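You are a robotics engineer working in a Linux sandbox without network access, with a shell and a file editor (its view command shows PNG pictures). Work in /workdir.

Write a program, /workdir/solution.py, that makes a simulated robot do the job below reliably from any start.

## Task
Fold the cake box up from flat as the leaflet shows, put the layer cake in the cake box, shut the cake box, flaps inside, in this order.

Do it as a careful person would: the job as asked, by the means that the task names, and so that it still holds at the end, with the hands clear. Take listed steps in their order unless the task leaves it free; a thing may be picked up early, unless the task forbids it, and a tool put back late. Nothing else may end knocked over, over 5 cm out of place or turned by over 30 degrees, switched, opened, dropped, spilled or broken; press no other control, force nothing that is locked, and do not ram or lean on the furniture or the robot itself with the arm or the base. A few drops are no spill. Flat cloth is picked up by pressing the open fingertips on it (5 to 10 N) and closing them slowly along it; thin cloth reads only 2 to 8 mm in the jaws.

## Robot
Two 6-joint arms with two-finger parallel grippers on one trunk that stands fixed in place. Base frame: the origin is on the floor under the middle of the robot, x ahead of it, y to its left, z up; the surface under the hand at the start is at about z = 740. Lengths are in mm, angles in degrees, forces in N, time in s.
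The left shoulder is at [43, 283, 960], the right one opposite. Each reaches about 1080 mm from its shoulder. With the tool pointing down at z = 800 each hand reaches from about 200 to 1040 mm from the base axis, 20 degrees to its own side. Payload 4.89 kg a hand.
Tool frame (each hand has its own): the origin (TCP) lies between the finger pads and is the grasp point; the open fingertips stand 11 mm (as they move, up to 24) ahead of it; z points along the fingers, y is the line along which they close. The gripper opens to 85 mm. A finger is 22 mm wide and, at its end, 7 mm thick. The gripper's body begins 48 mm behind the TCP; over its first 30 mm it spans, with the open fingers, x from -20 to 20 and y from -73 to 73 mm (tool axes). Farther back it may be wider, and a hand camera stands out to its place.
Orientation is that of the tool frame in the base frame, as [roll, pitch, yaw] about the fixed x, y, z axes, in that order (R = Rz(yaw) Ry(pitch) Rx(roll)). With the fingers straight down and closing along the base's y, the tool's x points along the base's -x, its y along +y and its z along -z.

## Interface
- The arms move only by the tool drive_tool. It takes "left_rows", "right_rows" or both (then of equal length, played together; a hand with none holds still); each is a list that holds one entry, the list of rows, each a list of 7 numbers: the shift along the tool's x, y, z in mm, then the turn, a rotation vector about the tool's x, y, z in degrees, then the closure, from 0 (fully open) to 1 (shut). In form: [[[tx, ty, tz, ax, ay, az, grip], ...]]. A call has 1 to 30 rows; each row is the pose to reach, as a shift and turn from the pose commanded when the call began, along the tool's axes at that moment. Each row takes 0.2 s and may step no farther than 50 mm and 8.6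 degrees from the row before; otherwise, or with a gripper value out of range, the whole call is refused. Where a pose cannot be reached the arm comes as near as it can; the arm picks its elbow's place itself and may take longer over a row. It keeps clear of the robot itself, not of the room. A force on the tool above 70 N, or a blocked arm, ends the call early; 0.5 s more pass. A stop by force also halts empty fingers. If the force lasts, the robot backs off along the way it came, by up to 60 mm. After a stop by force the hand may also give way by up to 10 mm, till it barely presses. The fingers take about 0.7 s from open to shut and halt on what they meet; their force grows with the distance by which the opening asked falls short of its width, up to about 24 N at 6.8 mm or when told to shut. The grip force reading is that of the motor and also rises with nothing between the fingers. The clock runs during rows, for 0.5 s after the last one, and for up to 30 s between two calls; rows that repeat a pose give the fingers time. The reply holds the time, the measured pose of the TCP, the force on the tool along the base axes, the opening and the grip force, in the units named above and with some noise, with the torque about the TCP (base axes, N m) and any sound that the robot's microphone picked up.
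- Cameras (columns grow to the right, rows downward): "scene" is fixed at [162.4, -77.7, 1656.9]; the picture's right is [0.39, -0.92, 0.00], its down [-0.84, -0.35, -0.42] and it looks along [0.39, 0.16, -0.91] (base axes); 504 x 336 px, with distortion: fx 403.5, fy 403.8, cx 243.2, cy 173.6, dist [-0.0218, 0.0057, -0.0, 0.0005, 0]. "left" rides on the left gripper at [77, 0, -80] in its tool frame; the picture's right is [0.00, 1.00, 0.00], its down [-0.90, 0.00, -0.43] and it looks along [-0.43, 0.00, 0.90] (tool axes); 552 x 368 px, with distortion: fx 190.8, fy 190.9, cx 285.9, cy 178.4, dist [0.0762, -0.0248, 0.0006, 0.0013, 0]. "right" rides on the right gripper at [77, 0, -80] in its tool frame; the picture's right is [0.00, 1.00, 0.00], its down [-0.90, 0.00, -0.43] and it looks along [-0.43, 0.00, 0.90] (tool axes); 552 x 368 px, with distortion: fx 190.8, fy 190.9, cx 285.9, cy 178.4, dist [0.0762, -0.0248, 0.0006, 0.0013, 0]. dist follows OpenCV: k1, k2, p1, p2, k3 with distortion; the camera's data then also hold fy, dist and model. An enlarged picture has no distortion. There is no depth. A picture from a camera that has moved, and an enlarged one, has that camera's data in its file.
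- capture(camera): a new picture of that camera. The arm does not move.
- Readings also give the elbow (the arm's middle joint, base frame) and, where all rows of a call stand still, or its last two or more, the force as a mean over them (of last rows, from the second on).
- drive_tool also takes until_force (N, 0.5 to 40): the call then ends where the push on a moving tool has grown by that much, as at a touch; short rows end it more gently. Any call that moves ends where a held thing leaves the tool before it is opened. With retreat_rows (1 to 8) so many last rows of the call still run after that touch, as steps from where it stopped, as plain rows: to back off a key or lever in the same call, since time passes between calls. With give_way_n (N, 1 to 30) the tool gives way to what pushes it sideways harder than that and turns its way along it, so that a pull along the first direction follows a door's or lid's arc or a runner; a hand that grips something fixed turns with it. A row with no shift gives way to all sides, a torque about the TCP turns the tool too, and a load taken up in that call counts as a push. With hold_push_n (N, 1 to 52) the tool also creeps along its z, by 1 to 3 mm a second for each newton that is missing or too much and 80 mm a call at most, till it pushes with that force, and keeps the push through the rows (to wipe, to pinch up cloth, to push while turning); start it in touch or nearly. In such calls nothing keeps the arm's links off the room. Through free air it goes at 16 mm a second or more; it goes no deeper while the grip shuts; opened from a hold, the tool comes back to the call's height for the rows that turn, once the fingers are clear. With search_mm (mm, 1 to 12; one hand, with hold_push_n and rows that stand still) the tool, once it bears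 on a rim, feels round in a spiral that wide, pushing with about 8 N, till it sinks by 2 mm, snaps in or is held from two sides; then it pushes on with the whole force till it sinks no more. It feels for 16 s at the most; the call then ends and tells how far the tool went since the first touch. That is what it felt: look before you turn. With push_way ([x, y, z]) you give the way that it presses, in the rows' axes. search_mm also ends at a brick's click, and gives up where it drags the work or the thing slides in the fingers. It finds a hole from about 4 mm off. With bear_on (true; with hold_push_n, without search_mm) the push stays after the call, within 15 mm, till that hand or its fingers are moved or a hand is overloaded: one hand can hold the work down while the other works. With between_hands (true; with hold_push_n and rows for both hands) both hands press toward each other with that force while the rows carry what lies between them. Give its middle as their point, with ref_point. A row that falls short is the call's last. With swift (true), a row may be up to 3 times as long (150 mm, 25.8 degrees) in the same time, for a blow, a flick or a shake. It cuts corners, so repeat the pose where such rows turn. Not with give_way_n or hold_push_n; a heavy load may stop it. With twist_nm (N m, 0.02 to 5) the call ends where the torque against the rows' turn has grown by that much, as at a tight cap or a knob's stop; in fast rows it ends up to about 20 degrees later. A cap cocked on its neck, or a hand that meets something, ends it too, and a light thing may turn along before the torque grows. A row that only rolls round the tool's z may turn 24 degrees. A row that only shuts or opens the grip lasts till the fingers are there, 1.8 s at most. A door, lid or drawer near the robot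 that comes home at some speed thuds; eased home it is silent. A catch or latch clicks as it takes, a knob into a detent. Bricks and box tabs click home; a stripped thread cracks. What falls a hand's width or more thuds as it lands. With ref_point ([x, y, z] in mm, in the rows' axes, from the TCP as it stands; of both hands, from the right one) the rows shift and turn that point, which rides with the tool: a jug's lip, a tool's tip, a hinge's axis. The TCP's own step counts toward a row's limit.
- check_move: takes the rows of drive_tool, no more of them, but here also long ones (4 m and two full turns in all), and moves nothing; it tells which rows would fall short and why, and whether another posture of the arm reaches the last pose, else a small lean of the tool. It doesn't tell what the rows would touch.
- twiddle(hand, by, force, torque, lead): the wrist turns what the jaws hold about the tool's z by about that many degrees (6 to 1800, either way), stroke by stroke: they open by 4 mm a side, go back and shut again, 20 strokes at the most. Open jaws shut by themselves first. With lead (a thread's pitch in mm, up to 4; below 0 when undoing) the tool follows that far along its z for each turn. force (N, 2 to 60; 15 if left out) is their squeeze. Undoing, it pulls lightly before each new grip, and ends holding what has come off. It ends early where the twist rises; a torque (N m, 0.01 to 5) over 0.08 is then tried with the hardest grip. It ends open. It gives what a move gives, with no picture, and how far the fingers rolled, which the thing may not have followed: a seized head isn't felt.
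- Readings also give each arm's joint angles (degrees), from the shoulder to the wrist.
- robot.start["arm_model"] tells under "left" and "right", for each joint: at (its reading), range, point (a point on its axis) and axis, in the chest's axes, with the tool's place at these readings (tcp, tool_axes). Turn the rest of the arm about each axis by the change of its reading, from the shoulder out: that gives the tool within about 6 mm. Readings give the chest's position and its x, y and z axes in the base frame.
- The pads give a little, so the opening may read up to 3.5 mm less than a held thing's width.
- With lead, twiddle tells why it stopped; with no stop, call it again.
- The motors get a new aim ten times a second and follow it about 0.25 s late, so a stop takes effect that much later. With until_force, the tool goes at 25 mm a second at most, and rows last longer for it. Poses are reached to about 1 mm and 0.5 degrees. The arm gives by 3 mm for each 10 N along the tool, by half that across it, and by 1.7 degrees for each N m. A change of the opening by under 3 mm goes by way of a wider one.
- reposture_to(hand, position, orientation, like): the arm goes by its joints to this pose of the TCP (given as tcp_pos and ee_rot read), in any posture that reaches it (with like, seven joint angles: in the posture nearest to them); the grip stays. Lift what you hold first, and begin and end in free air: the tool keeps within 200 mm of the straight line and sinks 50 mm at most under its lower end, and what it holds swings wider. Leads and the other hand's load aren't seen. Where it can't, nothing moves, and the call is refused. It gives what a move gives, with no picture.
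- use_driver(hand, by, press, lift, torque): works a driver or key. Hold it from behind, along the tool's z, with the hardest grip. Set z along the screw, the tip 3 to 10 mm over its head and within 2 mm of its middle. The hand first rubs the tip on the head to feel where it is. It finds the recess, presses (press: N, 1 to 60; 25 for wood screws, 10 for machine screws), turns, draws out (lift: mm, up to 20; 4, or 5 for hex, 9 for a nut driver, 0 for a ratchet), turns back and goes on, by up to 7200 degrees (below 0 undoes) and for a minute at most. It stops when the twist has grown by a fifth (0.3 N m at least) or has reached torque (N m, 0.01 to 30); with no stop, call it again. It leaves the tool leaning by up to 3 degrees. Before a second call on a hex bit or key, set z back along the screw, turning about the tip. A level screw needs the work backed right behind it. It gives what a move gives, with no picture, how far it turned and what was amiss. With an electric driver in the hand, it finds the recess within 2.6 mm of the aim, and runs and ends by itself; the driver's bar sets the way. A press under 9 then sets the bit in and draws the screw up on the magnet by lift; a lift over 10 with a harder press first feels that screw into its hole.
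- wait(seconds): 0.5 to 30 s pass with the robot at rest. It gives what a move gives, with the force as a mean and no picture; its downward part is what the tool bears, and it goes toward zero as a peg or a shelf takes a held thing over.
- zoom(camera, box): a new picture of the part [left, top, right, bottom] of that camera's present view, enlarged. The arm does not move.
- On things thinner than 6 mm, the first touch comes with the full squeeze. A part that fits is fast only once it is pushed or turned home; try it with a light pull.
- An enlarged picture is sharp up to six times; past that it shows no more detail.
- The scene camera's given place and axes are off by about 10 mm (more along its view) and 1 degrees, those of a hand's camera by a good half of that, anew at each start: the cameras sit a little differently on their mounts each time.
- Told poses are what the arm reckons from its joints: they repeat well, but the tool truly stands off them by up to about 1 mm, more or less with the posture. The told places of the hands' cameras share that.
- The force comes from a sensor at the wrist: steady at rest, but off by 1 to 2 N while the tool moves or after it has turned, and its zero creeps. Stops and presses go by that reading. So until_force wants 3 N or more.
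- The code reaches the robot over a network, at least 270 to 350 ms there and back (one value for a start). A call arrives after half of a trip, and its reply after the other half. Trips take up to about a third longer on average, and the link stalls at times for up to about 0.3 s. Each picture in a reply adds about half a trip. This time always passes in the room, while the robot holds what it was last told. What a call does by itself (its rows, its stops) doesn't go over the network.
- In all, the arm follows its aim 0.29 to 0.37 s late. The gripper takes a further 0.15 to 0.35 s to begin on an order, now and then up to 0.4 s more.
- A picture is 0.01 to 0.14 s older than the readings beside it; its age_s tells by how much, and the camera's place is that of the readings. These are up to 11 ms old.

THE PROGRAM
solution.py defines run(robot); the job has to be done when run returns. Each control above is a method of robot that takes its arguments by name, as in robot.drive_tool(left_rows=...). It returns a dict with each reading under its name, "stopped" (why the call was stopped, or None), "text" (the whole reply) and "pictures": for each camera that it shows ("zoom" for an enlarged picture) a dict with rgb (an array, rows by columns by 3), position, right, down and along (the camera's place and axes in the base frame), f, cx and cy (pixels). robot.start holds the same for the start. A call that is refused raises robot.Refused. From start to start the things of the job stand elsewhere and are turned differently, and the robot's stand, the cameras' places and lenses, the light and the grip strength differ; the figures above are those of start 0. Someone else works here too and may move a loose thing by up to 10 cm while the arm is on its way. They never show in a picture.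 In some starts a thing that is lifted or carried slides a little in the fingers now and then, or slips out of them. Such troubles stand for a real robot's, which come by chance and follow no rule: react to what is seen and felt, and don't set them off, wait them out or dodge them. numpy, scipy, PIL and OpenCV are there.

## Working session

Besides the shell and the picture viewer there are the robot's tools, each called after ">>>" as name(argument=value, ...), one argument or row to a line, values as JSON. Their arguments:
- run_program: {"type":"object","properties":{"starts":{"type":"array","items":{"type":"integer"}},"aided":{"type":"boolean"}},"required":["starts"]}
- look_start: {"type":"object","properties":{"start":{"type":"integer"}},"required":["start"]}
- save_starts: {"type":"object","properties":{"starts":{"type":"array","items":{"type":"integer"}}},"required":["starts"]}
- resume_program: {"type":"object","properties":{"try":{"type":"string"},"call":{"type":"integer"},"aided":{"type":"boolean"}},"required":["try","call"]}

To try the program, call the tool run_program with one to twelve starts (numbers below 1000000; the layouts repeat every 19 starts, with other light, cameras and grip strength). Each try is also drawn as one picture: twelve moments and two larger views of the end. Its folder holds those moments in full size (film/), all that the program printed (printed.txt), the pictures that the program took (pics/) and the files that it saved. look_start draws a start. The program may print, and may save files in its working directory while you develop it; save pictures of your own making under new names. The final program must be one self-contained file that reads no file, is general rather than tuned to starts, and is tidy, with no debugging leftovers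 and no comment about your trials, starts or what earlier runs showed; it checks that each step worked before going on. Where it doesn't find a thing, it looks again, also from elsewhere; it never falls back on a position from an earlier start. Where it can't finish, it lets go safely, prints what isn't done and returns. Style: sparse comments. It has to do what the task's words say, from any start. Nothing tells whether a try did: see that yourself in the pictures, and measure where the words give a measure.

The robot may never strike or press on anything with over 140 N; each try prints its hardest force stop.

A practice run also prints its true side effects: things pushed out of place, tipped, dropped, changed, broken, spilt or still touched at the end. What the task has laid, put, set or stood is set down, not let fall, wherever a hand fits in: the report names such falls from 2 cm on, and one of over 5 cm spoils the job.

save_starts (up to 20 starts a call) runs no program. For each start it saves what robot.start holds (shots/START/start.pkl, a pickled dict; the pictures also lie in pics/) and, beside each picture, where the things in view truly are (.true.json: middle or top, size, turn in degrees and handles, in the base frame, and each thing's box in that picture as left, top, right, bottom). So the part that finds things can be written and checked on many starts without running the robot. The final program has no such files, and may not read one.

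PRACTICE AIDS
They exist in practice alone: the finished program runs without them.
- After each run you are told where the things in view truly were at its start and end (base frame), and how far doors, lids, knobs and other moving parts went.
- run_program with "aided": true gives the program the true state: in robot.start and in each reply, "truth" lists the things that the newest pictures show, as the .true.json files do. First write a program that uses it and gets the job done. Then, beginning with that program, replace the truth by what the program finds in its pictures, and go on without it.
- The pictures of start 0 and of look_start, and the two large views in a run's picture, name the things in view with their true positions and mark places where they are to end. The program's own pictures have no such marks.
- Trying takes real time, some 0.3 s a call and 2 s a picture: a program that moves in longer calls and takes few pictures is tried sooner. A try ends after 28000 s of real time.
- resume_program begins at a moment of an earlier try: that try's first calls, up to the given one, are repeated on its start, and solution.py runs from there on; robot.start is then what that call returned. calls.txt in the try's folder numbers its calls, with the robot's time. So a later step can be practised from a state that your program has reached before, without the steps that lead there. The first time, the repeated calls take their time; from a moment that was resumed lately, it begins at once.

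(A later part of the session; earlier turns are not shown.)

>>> run_program(
  starts=[1,4,7,13,18,5,6,8],
  aided=true,
)

```text
start 1: the program ran to its end; ended at 558 s after 306 calls; force stops 0; side effects: none; picture: runs/050_start1/film.png
truly, at the start (base frame, mm): cake box middle [358.0, 244.0, 741.0], turned -68.0 degrees; layer cake middle [419.0, -29.0, 767.0], turned 81.0 degrees; cake box inside top [359.0, 244.0, 742.0], turned -68.0 degrees; cake box left lid wing middle [448.0, 392.0, 741.0], turned to 0.0 degrees (shut 90.0, open 0.0); cake box lid flap middle [543.0, 321.0, 741.0], turned to 0.0 degrees (shut 90.0, open 0.0); cake box lid middle [485.0, 296.0, 741.0], turned to 0.0 degrees (shut 90.0, open 0.0); box leaflet middle [719.0, 265.0, 873.0], turned -78.0 degrees; cake box back wall middle [423.0, 271.0, 741.0], turned to 0.0 degrees (shut 90.0, open 0.0); cake board middle [419.0, -29.0, 746.0], turned 77.0 degrees; cake box left side middle [315.0, 348.0, 741.0], turned to -0.0 degrees (shut 90.0, open 0.0); cake box right lid wing middle [527.0, 203.0, 741.0], turned to 0.0 degrees (shut 90.0, open 0.0); cake box left front ear middle [247.0, 319.0, 741.0], turned to -0.0 degrees (shut 90.0, open 0.0); cake box right side middle [400.0, 140.0, 741.0], turned to -0.0 degrees (shut 90.0, open 0.0); cake box front wall middle [292.0, 217.0, 741.0], turned to -0.0 degrees (shut 90.0, open 0.0); cake box right front ear middle [332.0, 112.0, 741.0], turned to -0.0 degrees (shut 90.0, open 0.0); cake box wall top middle [271.0, 208.0, 741.0], turned to -0.0 degrees (shut 90.0, open 0.0)
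truly, at the end (base frame, mm): cake box inside top [487.0, 182.0, 742.0], turned 81.0 degrees; cake box lid middle [482.0, 182.0, 783.0], turned to 93.8 degrees (shut 90.0, open 0.0); cake box left lid wing middle [471.0, 95.0, 768.0], turned to 87.3 degrees (shut 90.0, open 0.0); cake box right lid wing middle [499.0, 269.0, 768.0], turned to 87.4 degrees (shut 90.0, open 0.0); cake box left side middle [474.0, 91.0, 762.0], turned to 89.0 degrees (shut 90.0, open 0.0); cake box right side middle [503.0, 271.0, 762.0], turned to 89.7 degrees (shut 90.0, open 0.0); cake box wall top middle [535.0, 174.0, 783.0], turned to 87.0 degrees (shut 90.0, open 0.0); cake box back wall middle [438.0, 190.0, 762.0], turned to 85.7 degrees (shut 90.0, open 0.0); cake box inner wall middle [533.0, 174.0, 763.0], turned to 92.0 degrees (shut 90.0, open 0.0); cake box front wall middle [538.0, 174.0, 762.0], turned to 89.3 degrees (shut 90.0, open 0.0); cake board middle [419.0, -29.0, 746.0], turned 77.0 degrees; box leaflet middle [719.0, 265.0, 873.0], turned -78.0 degrees
truly, parts that move: cake box left lid wing turns from 90 (shut) to 0 (open) degrees: 0 at the start, 0 to 100.6 on the way, 87.3 at the end; cake box lid flap turns from 90 (shut) to 0 (open) degrees: 0 at the start, 0 to 124.8 on the way, 85.5 at the end; cake box lid turns from 90 (shut) to 0 (open) degrees: 0 at the start, -0.1 to 121.9 on the way, 93.8 at the end; cake box back wall turns from 90 (shut) to 0 (open) degrees: 0 at the start, -0.3 to 90.2 on the way, 85.7 at the end; cake box left side turns from 90 (shut) to 0 (open) degrees: -0 at the start, -0 to 156.5 on the way, 89 at the end; cake box right lid wing turns from 90 (shut) to 0 (open) degrees: 0 at the start, 0 to 95.2 on the way, 87.4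 at the end; cake box left front ear turns from 90 (shut) to 0 (open) degrees: -0 at the start, -48.7 to 144.6 on the way, 89.5 at the end; cake box right side turns from 90 (shut) to 0 (open) degrees: -0 at the start, -0 to 155.5 on the way, 89.7 at the end
The box is folded up and shut, with the cake in it.

start 4: the program ran to its end; ended at 592 s after 337 calls; force stops 1, the hardest at 73 N; side effects: none; picture: runs/050_start4/film.png
truly, at the start (base frame, mm): cake box middle [503.0, 224.0, 741.0], turned -149.0 degrees; layer cake middle [541.0, -186.0, 767.0], turned 53.0 degrees; cake box inside top [504.0, 223.0, 742.0], turned -149.0 degrees; cake board middle [541.0, -186.0, 746.0], turned 49.0 degrees; cake box left front ear middle [560.0, 346.0, 741.0], turned to -0.0 degrees (shut 90.0, open 0.0); box leaflet middle [802.0, 284.0, 873.0], turned -88.0 degrees; cake box left side middle [599.0, 282.0, 741.0], turned to -0.0 degrees (shut 90.0, open 0.0); cake box right lid wing middle [488.0, 51.0, 741.0], turned to 0.0 degrees (shut 90.0, open 0.0); cake box inner wall middle [442.0, 324.0, 741.0], turned to -0.0 degrees (shut 90.0, open 0.0); cake box lid flap middle [607.0, 53.0, 741.0], turned to 0.0 degrees (shut 90.0, open 0.0); cake box wall top middle [454.0, 305.0, 741.0], turned to -0.0 degrees (shut 90.0, open 0.0); cake box front wall middle [466.0, 285.0, 741.0], turned to -0.0 degrees (shut 90.0, open 0.0); cake box lid middle [574.0, 107.0, 741.0], turned to 0.0 degrees (shut 90.0, open 0.0); cake box back wall middle [540.0, 164.0, 741.0], turned to 0.0 degrees (shut 90.0, open 0.0); cake box left lid wing middle [664.0, 157.0, 741.0], turned to 0.0 degrees (shut 90.0, open 0.0); cake box right front ear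 middle [369.0, 230.0, 741.0], turned to -0.0 degrees (shut 90.0, open 0.0)
truly, at the end (base frame, mm): cake box inside top [519.0, 91.0, 742.0], turned 121.0 degrees; cake box lid middle [514.0, 88.0, 784.0], turned to 94.0 degrees (shut 90.0, open 0.0); cake box right lid wing middle [471.0, 165.0, 769.0], turned to 87.3 degrees (shut 90.0, open 0.0); cake box left lid wing middle [562.0, 14.0, 769.0], turned to 87.3 degrees (shut 90.0, open 0.0); cake box right side middle [473.0, 170.0, 762.0], turned to 89.0 degrees (shut 90.0, open 0.0); cake box left side middle [567.0, 14.0, 762.0], turned to 89.0 degrees (shut 90.0, open 0.0); cake box wall top middle [561.0, 116.0, 783.0], turned to 85.6 degrees (shut 90.0, open 0.0); cake box back wall middle [476.0, 65.0, 762.0], turned to 84.9 degrees (shut 90.0, open 0.0); cake box inner wall middle [559.0, 115.0, 763.0], turned to 93.4 degrees (shut 90.0, open 0.0); cake box front wall middle [563.0, 118.0, 762.0], turned to 89.3 degrees (shut 90.0, open 0.0); cake board middle [541.0, -186.0, 746.0], turned 49.0 degrees; box leaflet middle [802.0, 284.0, 873.0], turned -88.0 degrees
truly, parts that move: cake box left front ear turns from 90 (shut) to 0 (open) degrees: -0 at the start, -47.2 to 147 on the way, 89.5 at the end; cake box left side turns from 90 (shut) to 0 (open) degrees: -0 at the start, -0 to 156.3 on the way, 89 at the end; cake box right lid wing turns from 90 (shut) to 0 (open) degrees: 0 at the start, 0 to 97.1 on the way, 87.3 at the end; cake box inner wall turns from 90 (shut) to 0 (open) degrees: -0 at the start, -0 to 149 on the way, 93.4 at the end; cake box lid flap turns from 90 (shut) to 0 (open) degrees: 0 at the start, 0 to 125.4 on the way, 85 at the end; cake box wall top turns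 from 90 (shut) to 0 (open) degrees: -0 at the start, -6.7 to 87.8 on the way, 85.6 at the end; cake box front wall turns from 90 (shut) to 0 (open) degrees: -0 at the start, -0.2 to 91.4 on the way, 89.3 at the end; cake box lid turns from 90 (shut) to 0 (open) degrees: 0 at the start, 0 to 123.2 on the way, 94 at the end
locking the front wall: stopped in row 2 (right hand): the force on the tool passed its limit at 73 N (the readings are from after the stop) (hand on the other arm); the commanded pose is now the measured one
Not done: pushing the lid home and what comes after it (it did not work in five attempts).

start 7: the program ran to its end; ended at 572 s after 311 calls; force stops 0; side effects: none; picture: runs/050_start7/film.png
truly, at the start (base frame, mm): cake box middle [406.0, 194.0, 741.0], turned -108.0 degrees; layer cake middle [422.0, -131.0, 767.0], turned 176.0 degrees; cake box inside top [407.0, 193.0, 742.0], turned -108.0 degrees; cake box right lid wing middle [507.0, 52.0, 741.0], turned to 0.0 degrees (shut 90.0, open 0.0); cake board middle [422.0, -131.0, 746.0], turned 172.0 degrees; cake box lid flap middle [597.0, 131.0, 741.0], turned to 0.0 degrees (shut 90.0, open 0.0); box leaflet middle [730.0, 160.0, 873.0], turned -90.0 degrees; cake box lid middle [537.0, 151.0, 741.0], turned to 0.0 degrees (shut 90.0, open 0.0); cake box right side middle [371.0, 87.0, 741.0], turned to -0.0 degrees (shut 90.0, open 0.0); cake box back wall middle [473.0, 172.0, 741.0], turned to 0.0 degrees (shut 90.0, open 0.0); cake box left side middle [441.0, 300.0, 741.0], turned to -0.0 degrees (shut 90.0, open 0.0); cake box left lid wing middle [572.0, 247.0, 741.0], turned to 0.0 degrees (shut 90.0, open 0.0); cake box left front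 ear middle [371.0, 323.0, 741.0], turned to -0.0 degrees (shut 90.0, open 0.0); cake box right front ear middle [301.0, 111.0, 741.0], turned to -0.0 degrees (shut 90.0, open 0.0); cake box front wall middle [339.0, 216.0, 741.0], turned to -0.0 degrees (shut 90.0, open 0.0); cake box wall top middle [317.0, 223.0, 741.0], turned to -0.0 degrees (shut 90.0, open 0.0)
truly, at the end (base frame, mm): cake box inside top [485.0, 92.0, 742.0], turned 82.0 degrees; cake box lid middle [482.0, 93.0, 783.0], turned to 90.5 degrees (shut 90.0, open 0.0); cake box left lid wing middle [472.0, 5.0, 768.0], turned to 87.3 degrees (shut 90.0, open 0.0); cake box right lid wing middle [497.0, 180.0, 768.0], turned to 87.4 degrees (shut 90.0, open 0.0); cake box left side middle [473.0, 2.0, 762.0], turned to 88.9 degrees (shut 90.0, open 0.0); cake box right side middle [499.0, 182.0, 762.0], turned to 89.6 degrees (shut 90.0, open 0.0); cake box wall top middle [533.0, 85.0, 783.0], turned to 85.4 degrees (shut 90.0, open 0.0); cake box back wall middle [437.0, 99.0, 762.0], turned to 89.0 degrees (shut 90.0, open 0.0); cake box inner wall middle [530.0, 86.0, 763.0], turned to 93.6 degrees (shut 90.0, open 0.0); cake box front wall middle [535.0, 85.0, 762.0], turned to 89.3 degrees (shut 90.0, open 0.0); cake board middle [422.0, -131.0, 746.0], turned 172.0 degrees; box leaflet middle [730.0, 160.0, 873.0], turned -90.0 degrees
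truly, parts that move: cake box right lid wing turns from 90 (shut) to 0 (open) degrees: 0 at the start, 0 to 93.5 on the way, 87.4 at the end; cake box lid flap turns from 90 (shut) to 0 (open) degrees: 0 at the start, 0 to 124.2 on the way, 89.5 at the end; cake box lid turns from 90 (shut) to 0 (open) degrees: 0 at the start, 0 to 113.9 on the way, 90.5 at the end; cake box right side turns from 90 (shut) to 0 (open) degrees: -0 at the start, -0 to 156.9 on the way, 89.6 at the end; cake box back wall turns from 90 (shut) to 0 (open) degrees: 0 at the start, -0.5 to 92.1 on the way, 89 at the end; cake box left side turns from 90 (shut) to 0 (open) degrees: -0 at the start, -0 to 157.3 on the way, 88.9 at the end; cake box left lid wing turns from 90 (shut) to 0 (open) degrees: 0 at the start, 0 to 101.8 on the way, 87.3 at the end; cake box left front ear turns from 90 (shut) to 0 (open) degrees: -0 at the start, -51.1 to 143.6 on the way, 89.5 at the end
The box is folded up and shut, with the cake in it.

start 13: the program ran to its end; ended at 570 s after 342 calls; force stops 0; side effects: none; picture: runs/050_start13/film.png
truly, at the start (base frame, mm): cake box middle [779.0, 71.0, 741.0], turned -141.0 degrees; layer cake middle [625.0, -81.0, 767.0], turned -49.0 degrees; cake box inside top [780.0, 70.0, 742.0], turned -141.0 degrees; cake box inner wall middle [706.0, 162.0, 741.0], turned to -0.0 degrees (shut 90.0, open 0.0); cake box wall top middle [720.0, 144.0, 741.0], turned to -0.0 degrees (shut 90.0, open 0.0); cake box left front ear middle [819.0, 199.0, 741.0], turned to -0.0 degrees (shut 90.0, open 0.0); cake board middle [625.0, -81.0, 746.0], turned -53.0 degrees; cake box front wall middle [735.0, 126.0, 741.0], turned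 to -0.0 degrees (shut 90.0, open 0.0); cake box left side middle [866.0, 142.0, 741.0], turned to -0.0 degrees (shut 90.0, open 0.0); cake box right front ear middle [646.0, 59.0, 741.0], turned to -0.0 degrees (shut 90.0, open 0.0); cake box right side middle [692.0, 1.0, 741.0], turned to -0.0 degrees (shut 90.0, open 0.0); cake box right lid wing middle [788.0, -102.0, 741.0], turned to 0.0 degrees (shut 90.0, open 0.0); cake box back wall middle [824.0, 16.0, 741.0], turned to 0.0 degrees (shut 90.0, open 0.0); cake box lid middle [866.0, -36.0, 741.0], turned to 0.0 degrees (shut 90.0, open 0.0)
truly, at the end (base frame, mm): cake box middle [759.0, 151.0, 741.0], turned 80.0 degrees; layer cake middle [757.0, 154.0, 757.0], turned -100.0 degrees; cake box inside top [758.0, 151.0, 742.0], turned 80.0 degrees; cake box right side middle [776.0, 241.0, 762.0], turned to 89.8 degrees (shut 90.0, open 0.0); cake box left side middle [743.0, 61.0, 762.0], turned to 89.0 degrees (shut 90.0, open 0.0); cake box wall top middle [806.0, 143.0, 783.0], turned to 85.5 degrees (shut 90.0, open 0.0); cake box inner wall middle [803.0, 143.0, 763.0], turned to 93.5 degrees (shut 90.0, open 0.0); cake box front wall middle [808.0, 142.0, 762.0], turned to 89.3 degrees (shut 90.0, open 0.0); cake box right lid wing middle [639.0, 274.0, 751.0], turned to 42.0 degrees (shut 90.0, open 0.0); cake box left lid wing middle [604.0, 80.0, 752.0], turned to 44.9 degrees (shut 90.0, open 0.0); cake box back wall middle [690.0, 164.0, 741.0], turned to 0.0 degrees (shut 90.0, open 0.0); cake box lid middle [624.0, 176.0, 741.0], turned to 0.1 degrees (shut 90.0, open 0.0); cake box lid flap middle [572.0, 186.0, 757.0], turned to 65.9 degrees (shut 90.0, open 0.0); cake board middle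 [625.0, -81.0, 746.0], turned -53.0 degrees; box leaflet middle [1043.0, -116.0, 873.0], turned -136.0 degrees
truly, parts that move: cake box inner wall turns from 90 (shut) to 0 (open) degrees: -0 at the start, -0 to 147.3 on the way, 93.5 at the end; cake box wall top turns from 90 (shut) to 0 (open) degrees: -0 at the start, -0 to 87.5 on the way, 85.5 at the end; cake box left front ear turns from 90 (shut) to 0 (open) degrees: -0 at the start, -35.7 to 142.3 on the way, 89.5 at the end; cake box front wall turns from 90 (shut) to 0 (open) degrees: -0 at the start, -0.2 to 92.9 on the way, 89.3 at the end; cake box left side turns from 90 (shut) to 0 (open) degrees: -0 at the start, -0 to 153.4 on the way, 89 at the end; cake box right front ear turns from 90 (shut) to 0 (open) degrees: -0 at the start, -36.7 to 140.9 on the way, 89.6 at the end; cake box right side turns from 90 (shut) to 0 (open) degrees: -0 at the start, -0.1 to 153.5 on the way, 89.8 at the end; cake box right lid wing turns from 90 (shut) to 0 (open) degrees: 0 at the start, -0.1 to 84.6 on the way, 42 at the end
putting the cake in: the cake slipped out of the fingers
creasing the lid: the hands cannot get there
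creasing the lid: the hands cannot get there
creasing the lid: the hands cannot get there
creasing the lid: the hands cannot get there
creasing the lid: the hands cannot get there
Not done: creasing the lid and what comes after it (it did not work in five attempts).

start 18: the program ran to its end; ended at 459 s after 260 calls; force stops 0; side effects: none; picture: runs/050_start18/film.png
truly, at the start (base frame, mm): cake box middle [515.0, 159.0, 741.0], turned 94.0 degrees; layer cake middle [536.0, -103.0, 767.0], turned 105.0 degrees; cake box inside top [514.0, 159.0, 742.0], turned 94.0 degrees; cake board middle [536.0, -103.0, 746.0], turned 101.0 degrees; cake box left side middle [524.0, 47.0, 741.0], turned to -0.0 degrees (shut 90.0, open 0.0); cake box left front ear middle [598.0, 53.0, 741.0], turned to -0.0 degrees (shut 90.0, open 0.0); cake box right front ear middle [580.0, 276.0, 741.0], turned to -0.0 degrees (shut 90.0, open 0.0); cake box right side middle [506.0, 271.0, 741.0], turned to -0.0 degrees (shut 90.0, open 0.0); cake box left lid wing middle [383.0, 46.0, 741.0], turned to 0.0 degrees (shut 90.0, open 0.0); box leaflet middle [830.0, 229.0, 873.0], turned -84.0 degrees; cake box front wall middle [586.0, 164.0, 741.0], turned to -0.0 degrees (shut 90.0, open 0.0); cake box wall top middle [609.0, 166.0, 741.0], turned to -0.0 degrees (shut 90.0, open 0.0); cake box inner wall middle [632.0, 168.0, 741.0], turned to -0.0 degrees (shut 90.0, open 0.0); cake box back wall middle [445.0, 153.0, 741.0], turned to 0.0 degrees (shut 90.0, open 0.0); cake box right lid wing middle [367.0, 250.0, 741.0], turned to 0.0 degrees (shut 90.0, open 0.0); cake box lid middle [378.0, 148.0, 741.0], turned to 0.0 degrees (shut 90.0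, open 0.0)
truly, at the end (base frame, mm): cake box inside top [533.0, 196.0, 742.0], turned 87.0 degrees; cake box lid middle [530.0, 196.0, 783.0], turned to 91.1 degrees (shut 90.0, open 0.0); cake box left lid wing middle [528.0, 108.0, 768.0], turned to 87.3 degrees (shut 90.0, open 0.0); cake box right lid wing middle [537.0, 284.0, 768.0], turned to 87.3 degrees (shut 90.0, open 0.0); cake box left side middle [529.0, 104.0, 762.0], turned to 89.0 degrees (shut 90.0, open 0.0); cake box right side middle [539.0, 287.0, 762.0], turned to 89.0 degrees (shut 90.0, open 0.0); cake box wall top middle [582.0, 193.0, 783.0], turned to 87.2 degrees (shut 90.0, open 0.0); cake box back wall middle [484.0, 198.0, 762.0], turned to 88.5 degrees (shut 90.0, open 0.0); cake box inner wall middle [579.0, 193.0, 763.0], turned to 91.8 degrees (shut 90.0, open 0.0); cake box front wall middle [584.0, 193.0, 762.0], turned to 89.3 degrees (shut 90.0, open 0.0); cake board middle [536.0, -103.0, 746.0], turned 101.0 degrees; box leaflet middle [830.0, 229.0, 873.0], turned -84.0 degrees
truly, parts that move: cake box left side turns from 90 (shut) to 0 (open) degrees: -0 at the start, -0 to 156.1 on the way, 89 at the end; cake box left front ear turns from 90 (shut) to 0 (open) degrees: -0 at the start, -47.4 to 148.8 on the way, 89.5 at the end; cake box right front ear turns from 90 (shut) to 0 (open) degrees: -0 at the start, -51.4 to 142.4 on the way, 89.5 at the end; cake box right side turns from 90 (shut) to 0 (open) degrees: -0 at the start, -0 to 157.1 on the way, 89 at the end; cake box left lid wing turns from 90 (shut) to 0 (open) degrees: 0 at the start, 0 to 98.8 on the way, 87.3 at the end; cake box front wall turns from 90 (shut) to 0 (open) degrees: -0 at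 the start, -0.2 to 90.7 on the way, 89.3 at the end; cake box wall top turns from 90 (shut) to 0 (open) degrees: -0 at the start, -0 to 89.3 on the way, 87.2 at the end; cake box inner wall turns from 90 (shut) to 0 (open) degrees: -0 at the start, -0 to 146.7 on the way, 91.8 at the end
The box is folded up and shut, with the cake in it.

start 5: the program ran to its end; ended at 452 s after 253 calls; force stops 0; side effects: none; picture: runs/050_start5/film.png
truly, at the start (base frame, mm): cake box middle [430.0, 112.0, 741.0], turned -49.0 degrees; layer cake middle [423.0, -150.0, 767.0], turned -45.0 degrees; cake box inside top [431.0, 113.0, 742.0], turned -49.0 degrees; cake box lid flap middle [581.0, 244.0, 741.0], turned to 0.0 degrees (shut 90.0, open 0.0); cake box left lid wing middle [468.0, 282.0, 741.0], turned to 0.0 degrees (shut 90.0, open 0.0); cake box lid middle [533.0, 203.0, 741.0], turned to 0.0 degrees (shut 90.0, open 0.0); cake board middle [423.0, -150.0, 746.0], turned -49.0 degrees; box leaflet middle [774.0, 17.0, 873.0], turned -100.0 degrees; cake box right lid wing middle [603.0, 127.0, 741.0], turned to 0.0 degrees (shut 90.0, open 0.0); cake box back wall middle [483.0, 159.0, 741.0], turned to 0.0 degrees (shut 90.0, open 0.0); cake box right front ear middle [447.0, -21.0, 741.0], turned to -0.0 degrees (shut 90.0, open 0.0); cake box right side middle [503.0, 28.0, 741.0], turned to -0.0 degrees (shut 90.0, open 0.0); cake box left side middle [356.0, 197.0, 741.0], turned to -0.0 degrees (shut 90.0, open 0.0)
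truly, at the end (base frame, mm): cake box inside top [554.0, 276.0, 742.0], turned 94.0 degrees; cake box lid middle [552.0, 276.0, 782.0], turned to 90.5 degrees (shut 90.0, open 0.0); cake box right lid wing middle [548.0, 364.0, 767.0], turned to 87.3 degrees (shut 90.0, open 0.0); cake box left lid wing middle [560.0, 188.0, 767.0], turned to 87.3 degrees (shut 90.0, open 0.0); cake box right side middle [549.0, 368.0, 762.0], turned to 89.0 degrees (shut 90.0, open 0.0); cake box left side middle [561.0, 185.0, 762.0], turned to 89.0 degrees (shut 90.0, open 0.0); cake box wall top middle [603.0, 279.0, 783.0], turned to 87.9 degrees (shut 90.0, open 0.0); cake box back wall middle [506.0, 273.0, 762.0], turned to 90.2 degrees (shut 90.0, open 0.0); cake box inner wall middle [600.0, 279.0, 762.0], turned to 91.1 degrees (shut 90.0, open 0.0); cake box front wall middle [605.0, 280.0, 762.0], turned to 89.3 degrees (shut 90.0, open 0.0); box leaflet middle [774.0, 17.0, 873.0], turned -100.0 degrees
truly, parts that move: cake box lid flap turns from 90 (shut) to 0 (open) degrees: 0 at the start, 0 to 122.4 on the way, 89.7 at the end; cake box left lid wing turns from 90 (shut) to 0 (open) degrees: 0 at the start, 0 to 99 on the way, 87.3 at the end; cake box lid turns from 90 (shut) to 0 (open) degrees: 0 at the start, 0 to 114.3 on the way, 90.5 at the end; cake box right lid wing turns from 90 (shut) to 0 (open) degrees: 0 at the start, 0 to 96.7 on the way, 87.3 at the end; cake box back wall turns from 90 (shut) to 0 (open) degrees: 0 at the start, -0.5 to 92.1 on the way, 90.2 at the end; cake box right front ear turns from 90 (shut) to 0 (open) degrees: -0 at the start, -47.9 to 144.7 on the way, 89.5 at the end; cake box right side turns from 90 (shut)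 to 0 (open) degrees: -0 at the start, -0 to 156.3 on the way, 89 at the end; cake box left side turns from 90 (shut) to 0 (open) degrees: -0 at the start, -0 to 156.2 on the way, 89 at the end
The box is folded up and shut, with the cake in it.

start 6: the program ran to its end; ended at 631 s after 347 calls; force stops 1, the hardest at 70 N; side effects: none; picture: runs/050_start6/film.png
truly, at the start (base frame, mm): cake box middle [451.0, 128.0, 741.0], turned -10.0 degrees; layer cake middle [477.0, -171.0, 767.0], turned -24.0 degrees; cake box inside top [452.0, 129.0, 742.0], turned -10.0 degrees; cake board middle [477.0, -171.0, 746.0], turned -28.0 degrees; cake box lid middle [476.0, 264.0, 741.0], turned to 0.0 degrees (shut 90.0, open 0.0); cake box back wall middle [464.0, 198.0, 741.0], turned to 0.0 degrees (shut 90.0, open 0.0); cake box right lid wing middle [577.0, 248.0, 741.0], turned to 0.0 degrees (shut 90.0, open 0.0); cake box lid flap middle [487.0, 326.0, 741.0], turned to 0.0 degrees (shut 90.0, open 0.0); box leaflet middle [754.0, 38.0, 873.0], turned -103.0 degrees; cake box right side middle [562.0, 108.0, 741.0], turned to -0.0 degrees (shut 90.0, open 0.0); cake box left lid wing middle [375.0, 285.0, 741.0], turned to 0.0 degrees (shut 90.0, open 0.0); cake box right front ear middle [548.0, 35.0, 741.0], turned to -0.0 degrees (shut 90.0, open 0.0); cake box left side middle [341.0, 148.0, 741.0], turned to -0.0 degrees (shut 90.0, open 0.0); cake box front wall middle [439.0, 59.0, 741.0], turned to -0.0 degrees (shut 90.0, open 0.0); cake box wall top middle [435.0, 36.0, 741.0], turned to -0.0 degrees (shut 90.0, open 0.0); cake box inner wall middle [431.0, 13.0, 741.0], turned to -0.0 degrees (shut 90.0, open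 0.0)
truly, at the end (base frame, mm): cake box inside top [601.0, 234.0, 742.0], turned 94.0 degrees; cake box lid middle [594.0, 234.0, 783.0], turned to 94.7 degrees (shut 90.0, open 0.0); cake box right lid wing middle [591.0, 322.0, 768.0], turned to 87.4 degrees (shut 90.0, open 0.0); cake box left lid wing middle [603.0, 146.0, 768.0], turned to 87.3 degrees (shut 90.0, open 0.0); cake box right side middle [596.0, 325.0, 762.0], turned to 89.4 degrees (shut 90.0, open 0.0); cake box left side middle [608.0, 143.0, 762.0], turned to 89.0 degrees (shut 90.0, open 0.0); cake box wall top middle [649.0, 237.0, 783.0], turned to 87.8 degrees (shut 90.0, open 0.0); cake box back wall middle [550.0, 231.0, 762.0], turned to 84.5 degrees (shut 90.0, open 0.0); box leaflet middle [754.0, 38.0, 873.0], turned -103.0 degrees; cake box inner wall middle [646.0, 237.0, 762.0], turned to 91.2 degrees (shut 90.0, open 0.0); cake box front wall middle [651.0, 238.0, 762.0], turned to 89.3 degrees (shut 90.0, open 0.0); cake board middle [477.0, -171.0, 746.0], turned -28.0 degrees
truly, parts that move: cake box lid turns from 90 (shut) to 0 (open) degrees: 0 at the start, 0 to 123.5 on the way, 94.7 at the end; cake box back wall turns from 90 (shut) to 0 (open) degrees: 0 at the start, -1 to 90.5 on the way, 84.5 at the end; cake box right lid wing turns from 90 (shut) to 0 (open) degrees: 0 at the start, 0 to 96.2 on the way, 87.4 at the end; cake box lid flap turns from 90 (shut) to 0 (open) degrees: 0 at the start, 0 to 126.4 on the way, 84.3 at the end; cake box right side turns from 90 (shut) to 0 (open) degrees: -0 at the start, -0 to 156.4 on the way, 89.4 at the end; cake box left lid wing turns from 90 (shut) to 0 (open) degrees: 0 at the start, 0 to 104.2 on the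 way, 87.3 at the end; cake box right front ear turns from 90 (shut) to 0 (open) degrees: -0 at the start, -47.9 to 145 on the way, 89.6 at the end; cake box left side turns from 90 (shut) to 0 (open) degrees: -0 at the start, -0 to 156.4 on the way, 89 at the end
locking the front wall: stopped in row 10 (left hand): the force on the tool passed its limit at 70 N (the readings are from after the stop); the commanded pose is now the measured one
Not done: pushing the lid home and what comes after it (it did not work in five attempts).

start 8: the program ran to its end; ended at 469 s after 253 calls; force stops 0; side effects: none; picture: runs/050_start8/film.png
truly, at the start (base frame, mm): cake box middle [437.0, 212.0, 741.0], turned -157.0 degrees; layer cake middle [516.0, -201.0, 767.0], turned -50.0 degrees; cake box inside top [437.0, 211.0, 742.0], turned -157.0 degrees; cake box left front ear middle [511.0, 324.0, 741.0], turned to -0.0 degrees (shut 90.0, open 0.0); cake box inner wall middle [392.0, 320.0, 741.0], turned to -0.0 degrees (shut 90.0, open 0.0); cake box wall top middle [400.0, 299.0, 741.0], turned to -0.0 degrees (shut 90.0, open 0.0); cake box left side middle [540.0, 256.0, 741.0], turned to -0.0 degrees (shut 90.0, open 0.0); box leaflet middle [712.0, 268.0, 873.0], turned -76.0 degrees; cake box front wall middle [410.0, 278.0, 741.0], turned to -0.0 degrees (shut 90.0, open 0.0); cake board middle [516.0, -201.0, 746.0], turned -54.0 degrees; cake box lid flap middle [515.0, 27.0, 741.0], turned to 0.0 degrees (shut 90.0, open 0.0); cake box right front ear middle [305.0, 237.0, 741.0], turned to -0.0 degrees (shut 90.0, open 0.0); cake box back wall middle [464.0, 147.0, 741.0], turned to 0.0 degrees (shut 90.0, open 0.0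); cake box right side middle [334.0, 169.0, 741.0], turned to -0.0 degrees (shut 90.0, open 0.0); cake box left lid wing middle [586.0, 123.0, 741.0], turned to 0.0 degrees (shut 90.0, open 0.0); cake box lid middle [490.0, 85.0, 741.0], turned to 0.0 degrees (shut 90.0, open 0.0)
truly, at the end (base frame, mm): cake box inside top [462.0, 82.0, 742.0], turned 95.0 degrees; cake box lid middle [458.0, 82.0, 783.0], turned to 91.7 degrees (shut 90.0, open 0.0); cake box right lid wing middle [454.0, 170.0, 768.0], turned to 87.4 degrees (shut 90.0, open 0.0); cake box left lid wing middle [468.0, -6.0, 768.0], turned to 87.4 degrees (shut 90.0, open 0.0); cake box right side middle [455.0, 173.0, 762.0], turned to 89.5 degrees (shut 90.0, open 0.0); cake box left side middle [470.0, -8.0, 762.0], turned to 89.5 degrees (shut 90.0, open 0.0); cake box wall top middle [510.0, 86.0, 783.0], turned to 93.0 degrees (shut 90.0, open 0.0); cake box back wall middle [413.0, 78.0, 762.0], turned to 88.6 degrees (shut 90.0, open 0.0); cake box inner wall middle [507.0, 86.0, 762.0], turned to 86.0 degrees (shut 90.0, open 0.0); cake box front wall middle [513.0, 87.0, 762.0], turned to 89.3 degrees (shut 90.0, open 0.0); cake board middle [516.0, -201.0, 746.0], turned -54.0 degrees; box leaflet middle [712.0, 268.0, 873.0], turned -76.0 degrees
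truly, parts that move: cake box left front ear turns from 90 (shut) to 0 (open) degrees: -0 at the start, -48.8 to 142.5 on the way, 89.6 at the end; cake box inner wall turns from 90 (shut) to 0 (open) degrees: -0 at the start, -0 to 148.2 on the way, 86 at the end; cake box wall top turns from 90 (shut) to 0 (open) degrees: -0 at the start, -0.5 to 95.1 on the way, 93 at the end; cake box left side turns from 90 (shut) to 0 (open) degrees: -0 at the start, -0 to 156.5 on the way, 89.5 at the end; cake box front wall turns from 90 (shut) to 0 (open) degrees: -0 at the start, -0.1 to 90.6 on the way, 89.3 at the end; cake box lid flap turns from 90 (shut) to 0 (open) degrees: 0 at the start, 0 to 124.6 on the way, 88.2 at the end; cake box right front ear turns from 90 (shut) to 0 (open) degrees: -0 at the start, -46.1 to 144.5 on the way, 89.6 at the end; cake box back wall turns from 90 (shut) to 0 (open) degrees: 0 at the start, -1.5 to 92.1 on the way, 88.6 at the end
The box is folded up and shut, with the cake in it.
```

```bash
cd /workdir; for s in 4 6; do echo == $s; awk '/^raise_front/{f=1} /^crease_wing/{if(f)exit} f' runs/050_start$s/log.txt | grep -v "glance\|catch" | cut -c1-170 | sed 's/e+=.. e-=..//' | head -24; done; grep -c ^lock_front runs/050*/log.txt
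```

```text
== 4
raise_front [] #98
  look #114 t193 [530.5 95.3 114.2] err[-0.9 2.0 -0.8] sh0.96 s+=72/71 e+=78/75 s-=80/72 e-=76/77 ridge=6/2 inner=66/62 front=33/38
lock_front [] #114
    go right w54.5/54.1 g0 l[-0.7 0.6 -1.1] r[0.7 0.6 0.6] err[-0.9 2.0 -0.8]  front=38 ridge=2 inner=62
    go left w54.5/54.1 g0 l[-0.7 -0.7 -1.5] r[1.8 2.8 24.3] err[-0.9 2.0 -0.8]  front=38 ridge=2 inner=63
    go left w27.1/26.0 g5 l[0.0 -1.4 11.1] r[1.6 2.3 23.6] err[-0.9 2.0 -0.8]  front=68 ridge=3 inner=94
    go left w26.7/26.9 g4 l[-0.7 0.4 8.5] r[1.7 2.2 23.1] err[-0.9 2.0 -0.8] e+=124 e-=123 front=91 ridge=4 inner=97
    go left w22.4/5.5 g40 l[8.4 21.7 48.7] r[-0.8 0.9 23.6] err[-0.9 2.0 0.2] e+=122 e-=107 front=91 ridge=-5 inner=111
    go left w22.1/0.0 g40 l[8.0 19.9 48.2] r[-0.6 0.8 23.7] err[-0.5 2.9 0.2] e+=122 e-=97 front=91 ridge=-5 inner=111
    go left w22.1/9.0 g40 l[7.6 18.8 47.9] r[-0.7 1.0 23.9] err[-0.5 2.9 0.2] e+=121 e-=90 front=91 ridge=-5 inner=112
    go left w22.1/6.0 g41 l[7.3 18.1 48.0] r[-0.6 0.7 23.6] err[-0.5 2.9 0.2] e+=121 e-=90 front=90 ridge=-5 inner=112
    go right w22.1/6.0 g39 l[-1.7 5.3 42.8] r[-7.2 4.8 31.9] err[0.7 5.7 0.2] e+=119 e-=90 front=90 ridge=-7 inner=114
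    go right w22.1/6.0 g39 l[-3.2 3.3 41.2] r[-8.5 4.4 43.0] err[-0.2 6.1 0.2] e+=119 e-=93 front=91 ridge=-7 inner=114
      #131 stop: stopped in row 2 (right hand): the force on the tool passed its limit at 73 N (the readings are from after the
PRINT locking the front wall: stopped in row 2 (right hand): the force on the tool passed its limit at 73 N (the readings are from after the stop) (hand on the other arm)
  look #135 t229 [509.4 85.0 116.8] err[-0.2 1.8 -0.2] sh0.93 s+=73/80 e+=87/80 s-=85/81 e-=76/80 ridge=6/2 inner=57/78 front=50/52
lock_front [] #135
    go right w54.5/54.1 g0 l[-0.4 -0.5 -1.3] r[0.8 0.5 0.7] err[-0.2 1.8 -0.2]  front=52 ridge=2 inner=78
    go left w54.5/54.1 g0 l[0.4 -1.0 -0.2] r[2.3 4.6 24.9] err[-0.2 1.8 -0.2]  front=52 ridge=2 inner=78
    go left w26.1/26.0 g0 l[0.6 -0.4 0.8] r[2.5 3.9 24.0] err[-0.2 1.8 -0.2]  front=74 ridge=3 inner=97
    go left w26.1/26.9 g1 l[0.9 -3.1 2.0] r[2.4 3.5 24.2] err[-0.2 1.8 -0.2]  front=91 ridge=4 inner=103
    go left w10.9/5.5 g22 l[0.9 2.8 8.3] r[0.4 2.1 24.6] err[-0.2 1.8 -0.2]  front=90 ridge=42 inner=123
    go left w6.9/0.0 g6 l[0.2 -1.9 4.1] r[0.3 2.3 23.8] err[-0.2 1.8 -0.2]  front=91 ridge=51 inner=126
    go left w9.6/9.0 g2 l[-0.0 -0.9 3.0] r[0.2 2.2 23.7] err[-0.2 1.8 -0.2]  front=90 ridge=45 inner=124
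== 6
raise_front [] #97
  look #113 t202 [526.4 262.3 90.1] err[0.3 1.6 0.1] sh0.95 s-=76/72 e-=77/76 s+=72/72 e+=78/76 ridge=6/2 inner=65/62 front=32/37
lock_front [] #113
    go right w54.0/54.1 g0 l[1.2 0.6 0.9] r[-0.8 -0.6 -1.1] err[0.3 1.6 0.1]  front=37 ridge=2 inner=62
    go left w54.0/54.1 g0 l[1.0 0.2 2.3] r[-3.6 3.2 24.9] err[0.3 1.6 0.1]  front=24 ridge=3 inner=82
    go left w26.4/26.0 g2 l[0.3 -6.6 10.0] r[-2.4 2.9 24.7] err[0.3 1.6 0.1]  front=62 ridge=4 inner=96
    go left w28.3/26.9 g3 l[-2.0 -2.1 14.2] r[-3.1 2.7 24.4] err[0.3 1.6 0.1] e+=121 e-=121 front=94 ridge=6 inner=84
      #123 stop: stopped in row 10 (left hand): the force on the tool passed its limit at 70 N (the readings are from after the
PRINT locking the front wall: stopped in row 10 (left hand): the force on the tool passed its limit at 70 N (the readings are from after the stop); the commanded pose is 
  look #127 t228 [498.9 262.4 90.9] err[0.5 2.1 -0.1] sh0.88 s-=85/80 e-=77/80 s+=73/80 e+=87/80 ridge=6/2 inner=56/79 front=48/51
lock_front [] #127
    go right w54.4/54.1 g0 l[0.8 0.9 1.3] r[-2.3 0.4 0.9] err[0.5 2.1 -0.1]  front=51 ridge=2 inner=79
    go left w54.4/54.1 g0 l[0.4 1.0 1.7] r[-3.0 2.8 24.9] err[0.5 2.1 -0.1]  front=50 ridge=2 inner=79
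    go left w26.4/26.0 g0 l[0.7 -1.2 2.4] r[-2.3 2.3 24.2] err[0.5 2.1 -0.1]  front=74 ridge=4 inner=98
    go left w26.4/26.9 g1 l[-1.2 -3.0 6.3] r[-2.4 2.3 24.2] err[0.5 2.1 -0.1] e+=110 e-=110 front=91 ridge=5 inner=98
    go left w8.4/5.5 g10 l[-1.1 1.7 15.1] r[-2.5 1.9 23.8] err[0.5 2.1 -0.1]  front=91 ridge=35 inner=133
    go left w6.0/0.0 g25 l[0.6 -0.9 10.6] r[-2.8 1.8 23.9] err[0.5 2.1 -0.1]  front=91 ridge=50 inner=128
    go left w9.2/9.0 g2 l[-0.3 -1.3 2.9] r[-3.0 2.4 24.2] err[0.5 2.1 -0.1]  front=90 ridge=41 inner=129
    go left w8.4/6.0 g6 l[0.9 -1.6 1.4] r[-2.6 2.4 23.9] err[0.5 2.1 -0.1]  front=91 ridge=44 inner=128
    go right w7.6/6.0 g5 l[0.1 -1.4 -3.0] r[-1.3 0.3 8.2] err[0.5 1.1 -0.1]  front=91 ridge=47 inner=128
    go right w6.5/6.0 g3 l[0.4 -3.4 -1.8] r[-2.2 0.4 18.1] err[0.5 1.1 -0.1]  front=91 ridge=54 inner=124
    go right w6.5/6.0 g15 l[0.0 -3.4 -0.7] r[-1.7 3.6 26.7] err[-0.5 1.1 -0.1]  front=90 ridge=77 inner=104
    go right w6.8/6.0 g14 l[-0.2 -3.1 -1.5] r[-2.6 2.9 32.3] err[-0.5 1.1 -0.1]  front=90 ridge=85 inner=96
      #148 drive_tool: heard: click, click
runs/050_start1/log.txt:2
runs/050_start13/log.txt:2
runs/050_start18/log.txt:1
runs/050_start4/log.txt:2
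runs/050_start5/log.txt:1
runs/050_start6/log.txt:2
runs/050_start7/log.txt:2
runs/050_start8/log.txt:1
```

```bash
cd /workdir && for s in 1 7 13 5 8 18; do echo == $s; awk '/^lock_front/{f++} f==1' runs/050_start$s/log.txt | grep "go left" | head -4 | cut -c8-170 ; done
```

```text
== 1
left w54.0/54.1 g0 l[0.2 0.4 1.4] r[-5.3 1.2 24.5] err[0.4 1.9 -0.7] e+=75 e-=76 front=35 ridge=2 inner=79
left w27.4/26.0 g2 l[1.3 -6.8 8.5] r[-4.8 0.6 24.1] err[0.4 1.9 -0.7] e+=93 e-=92 front=58 ridge=4 inner=103
left w30.8/26.9 g6 l[0.1 -9.3 13.5] r[-4.4 1.1 23.7] err[0.4 1.9 -0.7] e+=104 e-=106 front=92 ridge=10 inner=84
left w25.5/5.5 g17 l[-0.7 6.5 27.4] r[-2.7 1.8 24.7] err[0.4 1.9 -0.7] e+=89 e-=90 front=90 ridge=21 inner=122
== 7
left w54.5/54.1 g0 l[0.2 -0.9 1.2] r[-0.6 1.7 23.3] err[0.4 1.9 0.2] e+=76 e-=75 front=34 ridge=3 inner=78
left w26.4/26.0 g2 l[0.5 -5.2 6.6] r[-0.9 2.0 23.9] err[0.4 1.9 0.2] e+=95 e-=94 front=54 ridge=6 inner=105
left w30.0/26.9 g3 l[0.8 -3.6 6.8] r[-0.7 2.1 24.3] err[0.4 1.9 0.2] e+=94 e-=92 front=91 ridge=7 inner=98
left w22.8/5.5 g20 l[3.8 5.6 32.2] r[-0.6 1.9 23.2] err[0.4 1.9 0.2] e+=90 e-=90 front=90 ridge=21 inner=128
== 13
left w54.0/54.1 g0 l[-0.6 -0.8 -1.0] r[-1.5 3.4 25.3] err[-1.3 1.3 -0.2] e+=74 e-=74 front=34 ridge=3 inner=77
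left w26.8/26.0 g2 l[1.0 -6.0 8.4] r[-2.0 3.3 25.5] err[-1.3 1.3 -0.2] e+=95 e-=96 front=57 ridge=6 inner=99
left w30.0/26.9 g8 l[-0.7 -7.4 13.8] r[-1.7 3.2 25.1] err[-1.3 1.3 -0.2] e+=107 e-=108 front=93 ridge=10 inner=81
left w22.0/5.5 g18 l[2.4 4.0 28.6] r[-1.4 2.7 24.5] err[-1.3 1.3 -0.2] e+=90 e-=90 front=90 ridge=13 inner=132
== 5
left w54.4/54.1 g0 l[-0.7 -0.2 0.0] r[-1.6 3.2 26.5] err[-0.5 1.0 0.1] e+=75 e-=74 front=35 ridge=2 inner=78
left w26.9/26.0 g2 l[-0.7 -5.6 9.3] r[-1.6 2.8 25.8] err[-0.5 1.0 0.1] e+=94 e-=96 front=61 ridge=4 inner=97
left w27.5/26.9 g1 l[0.8 -0.5 -0.5] r[-1.4 3.6 26.2] err[-0.5 1.0 0.1] e+=90 e-=90 front=90 ridge=5 inner=104
left w10.4/5.5 g15 l[-0.4 1.9 4.1] r[-1.1 3.2 26.2] err[-0.5 1.0 0.1] e+=90 e-=90 front=90 ridge=45 inner=122
== 8
left w54.8/54.1 g0 l[0.6 -0.1 -1.4] r[-2.5 2.4 26.0] err[-0.1 0.6 -0.2] e+=76 e-=75 front=35 ridge=2 inner=78
left w26.3/26.0 g2 l[-0.7 -3.8 6.0] r[-2.5 2.0 25.8] err[-0.1 0.6 -0.2] e+=87 e-=86 front=65 ridge=4 inner=98
left w26.6/26.9 g0 l[-0.0 -1.2 1.3] r[-2.2 1.8 25.5] err[-0.1 0.6 -0.2] e+=90 e-=90 front=89 ridge=4 inner=106
left w14.4/5.5 g23 l[0.1 8.8 12.0] r[-2.4 1.3 25.3] err[-0.1 0.6 -0.2] e+=90 e-=90 front=90 ridge=34 inner=122
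== 18
left w54.8/54.1 g0 l[-0.8 -0.5 -0.2] r[-3.8 3.3 25.2] err[-0.2 2.5 0.2] e+=75 e-=78 front=35 ridge=4 inner=78
left w26.8/26.0 g2 l[1.5 -5.9 8.9] r[-3.5 2.8 24.7] err[-1.2 2.4 0.2] e+=83 e-=85 front=61 ridge=6 inner=95
left w26.8/26.9 g1 l[0.2 -2.5 2.7] r[-3.8 2.9 25.3] err[-1.2 2.4 0.2] e+=91 e-=91 front=91 ridge=6 inner=101
left w17.2/5.5 g23 l[1.8 12.2 19.1] r[-2.8 2.0 24.3] err[-1.2 2.4 0.2] e+=90 e-=90 front=90 ridge=27 inner=117
```

```bash
cd /workdir && for s in 1 4 6 5 7 8 18; do echo == $s; awk '/^crease_lid/{f=1} /^push_home/{p++} f&&p<2' runs/050_start$s/log.txt | grep -v glance | sed -E 's/err\[[^]]*\]//; s/ridge=[^ ]* inner=[^ ]*//; s/w\+=([0-9\/]*) w-=/w\1,/' | awk '/look/{print $5,$6,$7,$8,$9,$10,$11,$12,$13;next} /guide/{g++; if(g==3||g==4||g==6) print substr($0,11); next} /go right/{r[++n]=$0} END{print r[n-1]}' | cut -c1-150; done; for s in 5 8 18; do awk '/^lock_front/{f++} f==1' runs/050_start$s/log.txt | grep "go left" | sed -n 5p | cut -c8-100 ; done
```

```text
== 1
181.2 80.5] sh0.98 w35/34,34/34 flap=65/65 back=35/32 lid=40/43  
[49.7 50.3 68.0 41.0] l[1.3 -0.4 0.0] r[-3.0 0.5 -0.7]  back=47 lid=54 w94,99 flap=65
[52.0 95.0 47.5 41.0] l[1.1 0.1 1.3] r[-1.5 0.0 0.1]  back=45 lid=100 w95,101 flap=65
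[52.0 118.0 48.0 58.0] l[-1.2 0.1 1.4] r[-0.6 -0.2 -0.2]  back=50 lid=119 w87,87 flap=65
183.3 80.3] sh0.93 w88/87,88/87 flap=65/65 back=49/50 lid=119/119  
182.8 80.8] sh0.99 w88/87,88/87 flap=86/86 back=84/86 lid=94/94  
    go right tip[-3.2 55.1 31.9] l[0.9 -5.8 -0.2] r[-0.4 8.4 0.6]  back=90 lid=90 w87,87 flap=90
== 4
86.2 117.4] sh0.99 w36/34,34/34 flap=65/65 back=37/33 lid=37/42  
[52.1 47.9 68.0 41.0] l[1.6 0.5 0.6] r[-2.5 0.5 -1.0]  back=49 lid=52 w96,100 flap=65
[52.0 95.0 47.5 41.0] l[2.1 -0.2 0.1] r[-0.6 0.5 1.7]  back=42 lid=102 w97,100 flap=65
[52.0 118.0 48.0 58.0] l[-0.2 0.1 -0.3] r[-0.2 0.5 0.0]  back=47 lid=120 w87,87 flap=65
86.5 117.5] sh0.95 w88/87,88/87 flap=65/65 back=46/47 lid=119/120  
87.9 117.8] sh0.89 w88/87,88/87 flap=86/85 back=83/85 lid=94/94  
    go right tip[-2.7 54.1 32.2] l[-0.5 -9.3 -1.7] r[-1.3 8.6 2.5]  back=90 lid=90 w87,87 flap=91
== 6
231.0 91.8] sh0.99 w36/34,34/33 flap=65/66 back=36/33 lid=40/43  
[50.1 49.9 68.0 41.0] l[2.8 -0.4 0.3] r[-2.8 0.8 -0.3]  back=47 lid=54 w96,104 flap=66
[52.0 95.0 47.5 41.0] l[1.3 -0.7 1.8] r[-1.3 1.0 1.0]  back=43 lid=100 w96,104 flap=66
[52.0 118.0 48.0 58.0] l[0.3 -0.0 1.2] r[0.0 0.2 0.8]  back=47 lid=120 w87,87 flap=66
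233.9 92.0] sh0.96 w88/87,88/87 flap=65/66 back=47/47 lid=115/116  
234.1 92.2] sh0.95 w88/87,88/87 flap=86/84 back=83/83 lid=95/95  
    go right tip[-2.7 54.4 32.5] l[1.5 -5.8 0.2] r[-0.9 8.7 1.1]  back=90 lid=90 w87,87 flap=91
== 5
274.0 93.1] sh1.00 w35/33,34/32 flap=63/63 back=50/49 lid=33/33  
[60.1 39.9 68.0 41.0] l[2.0 0.1 -0.2] r[-2.6 0.6 -0.3]  back=61 lid=39 w96,99 flap=63
[52.0 95.0 47.5 41.0] l[1.7 0.6 1.6] r[-1.6 -0.5 0.4]  back=51 lid=94 w97,99 flap=63
[52.0 118.0 48.0 58.0] l[0.4 -0.0 1.7] r[-0.2 -0.3 0.1]  back=60 lid=112 w87,87 flap=63
276.2 92.8] sh0.94 w88/87,88/87 flap=63/63 back=60/60 lid=112/112  
277.0 93.7] sh0.94 w88/87,88/87 flap=86/90 back=91/90 lid=92/90  
    go right tip[-3.1 55.1 32.2] l[-0.5 -7.7 -2.6] r[-0.7 8.0 0.9]  back=91 lid=90 w87,87 flap=90
== 7
90.3 81.2] sh0.96 w38/33,36/33 flap=65/64 back=45/50 lid=39/33  
[53.9 46.1 68.0 41.0] l[2.0 -0.7 -0.6] r[-2.1 1.0 0.9]  back=59 lid=39 w93,102 flap=64
[52.0 95.0 47.5 41.0] l[1.0 -0.0 2.4] r[-1.1 -0.1 -0.4]  back=54 lid=91 w94,101 flap=64
[52.0 118.0 48.0 58.0] l[0.6 -0.1 -0.2] r[-0.6 0.2 2.4]  back=60 lid=112 w87,87 flap=64
93.4 81.1] sh0.93 w88/87,88/87 flap=65/64 back=59/60 lid=112/112  
93.5 81.7] sh0.98 w88/87,88/87 flap=86/90 back=88/89 lid=92/90  
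    go right tip[-2.5 54.6 31.8] l[0.4 -8.1 -0.8] r[-0.2 7.5 -0.4]  back=90 lid=90 w87,87 flap=91
== 8
83.1 93.2] sh0.98 w37/33,35/33 flap=64/65 back=49/50 lid=34/33  
[58.7 41.3 68.0 41.0] l[1.9 -0.3 -0.6] r[-2.1 -0.1 0.3]  back=61 lid=39 w96,100 flap=65
[52.0 95.0 47.5 41.0] l[1.0 -1.2 0.4] r[-0.9 -0.3 1.8]  back=52 lid=94 w96,99 flap=65
[52.0 118.0 48.0 58.0] l[0.0 0.7 0.0] r[0.0 -1.0 1.5]  back=60 lid=113 w87,87 flap=65
82.9 93.4] sh0.97 w88/87,88/87 flap=64/65 back=59/60 lid=113/113  
83.6 94.6] sh1.00 w88/87,88/87 flap=86/88 back=88/89 lid=92/92  
    go right tip[-2.9 54.8 32.5] l[0.4 -4.3 0.2] r[-0.4 6.0 0.8]  back=90 lid=90 w87,87 flap=90
== 18
196.3 85.6] sh0.99 w37/33,37/32 flap=64/64 back=45/49 lid=38/33  
[54.7 45.3 68.0 41.0] l[2.0 -0.5 -1.2] r[-1.7 0.6 -1.1]  back=60 lid=39 w100,99 flap=64
[52.0 95.0 47.5 41.0] l[0.8 -1.4 -0.3] r[-1.6 0.6 1.3]  back=55 lid=90 w100,98 flap=64
[52.0 118.0 48.0 58.0] l[-0.4 -0.2 0.7] r[0.4 0.0 1.4]  back=61 lid=111 w87,87 flap=64
195.6 85.8] sh0.88 w88/87,88/87 flap=64/64 back=61/61 lid=111/111  
195.2 86.7] sh0.99 w88/87,88/87 flap=86/89 back=87/88 lid=92/91  
    go right tip[-3.1 55.0 32.2] l[-1.3 -4.9 -1.3] r[-0.5 6.8 -0.1]  back=91 lid=89 w87,87 flap=91
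left w6.0/0.0 g24 l[1.0 -3.8 1.4] r[-1.1 3.3 26.2] err[-0.5 1.0 0.1] e+=90 e-=90 front=91 rid
left w5.9/0.0 g34 l[-0.4 -1.3 4.6] r[-2.2 1.4 25.0] err[-0.1 0.6 -0.2] e+=90 e-=90 front=91 r
left w6.0/0.0 g16 l[2.0 -3.4 6.7] r[-3.2 2.5 24.5] err[-1.2 2.4 0.2] e+=90 e-=90 front=91 rid
```

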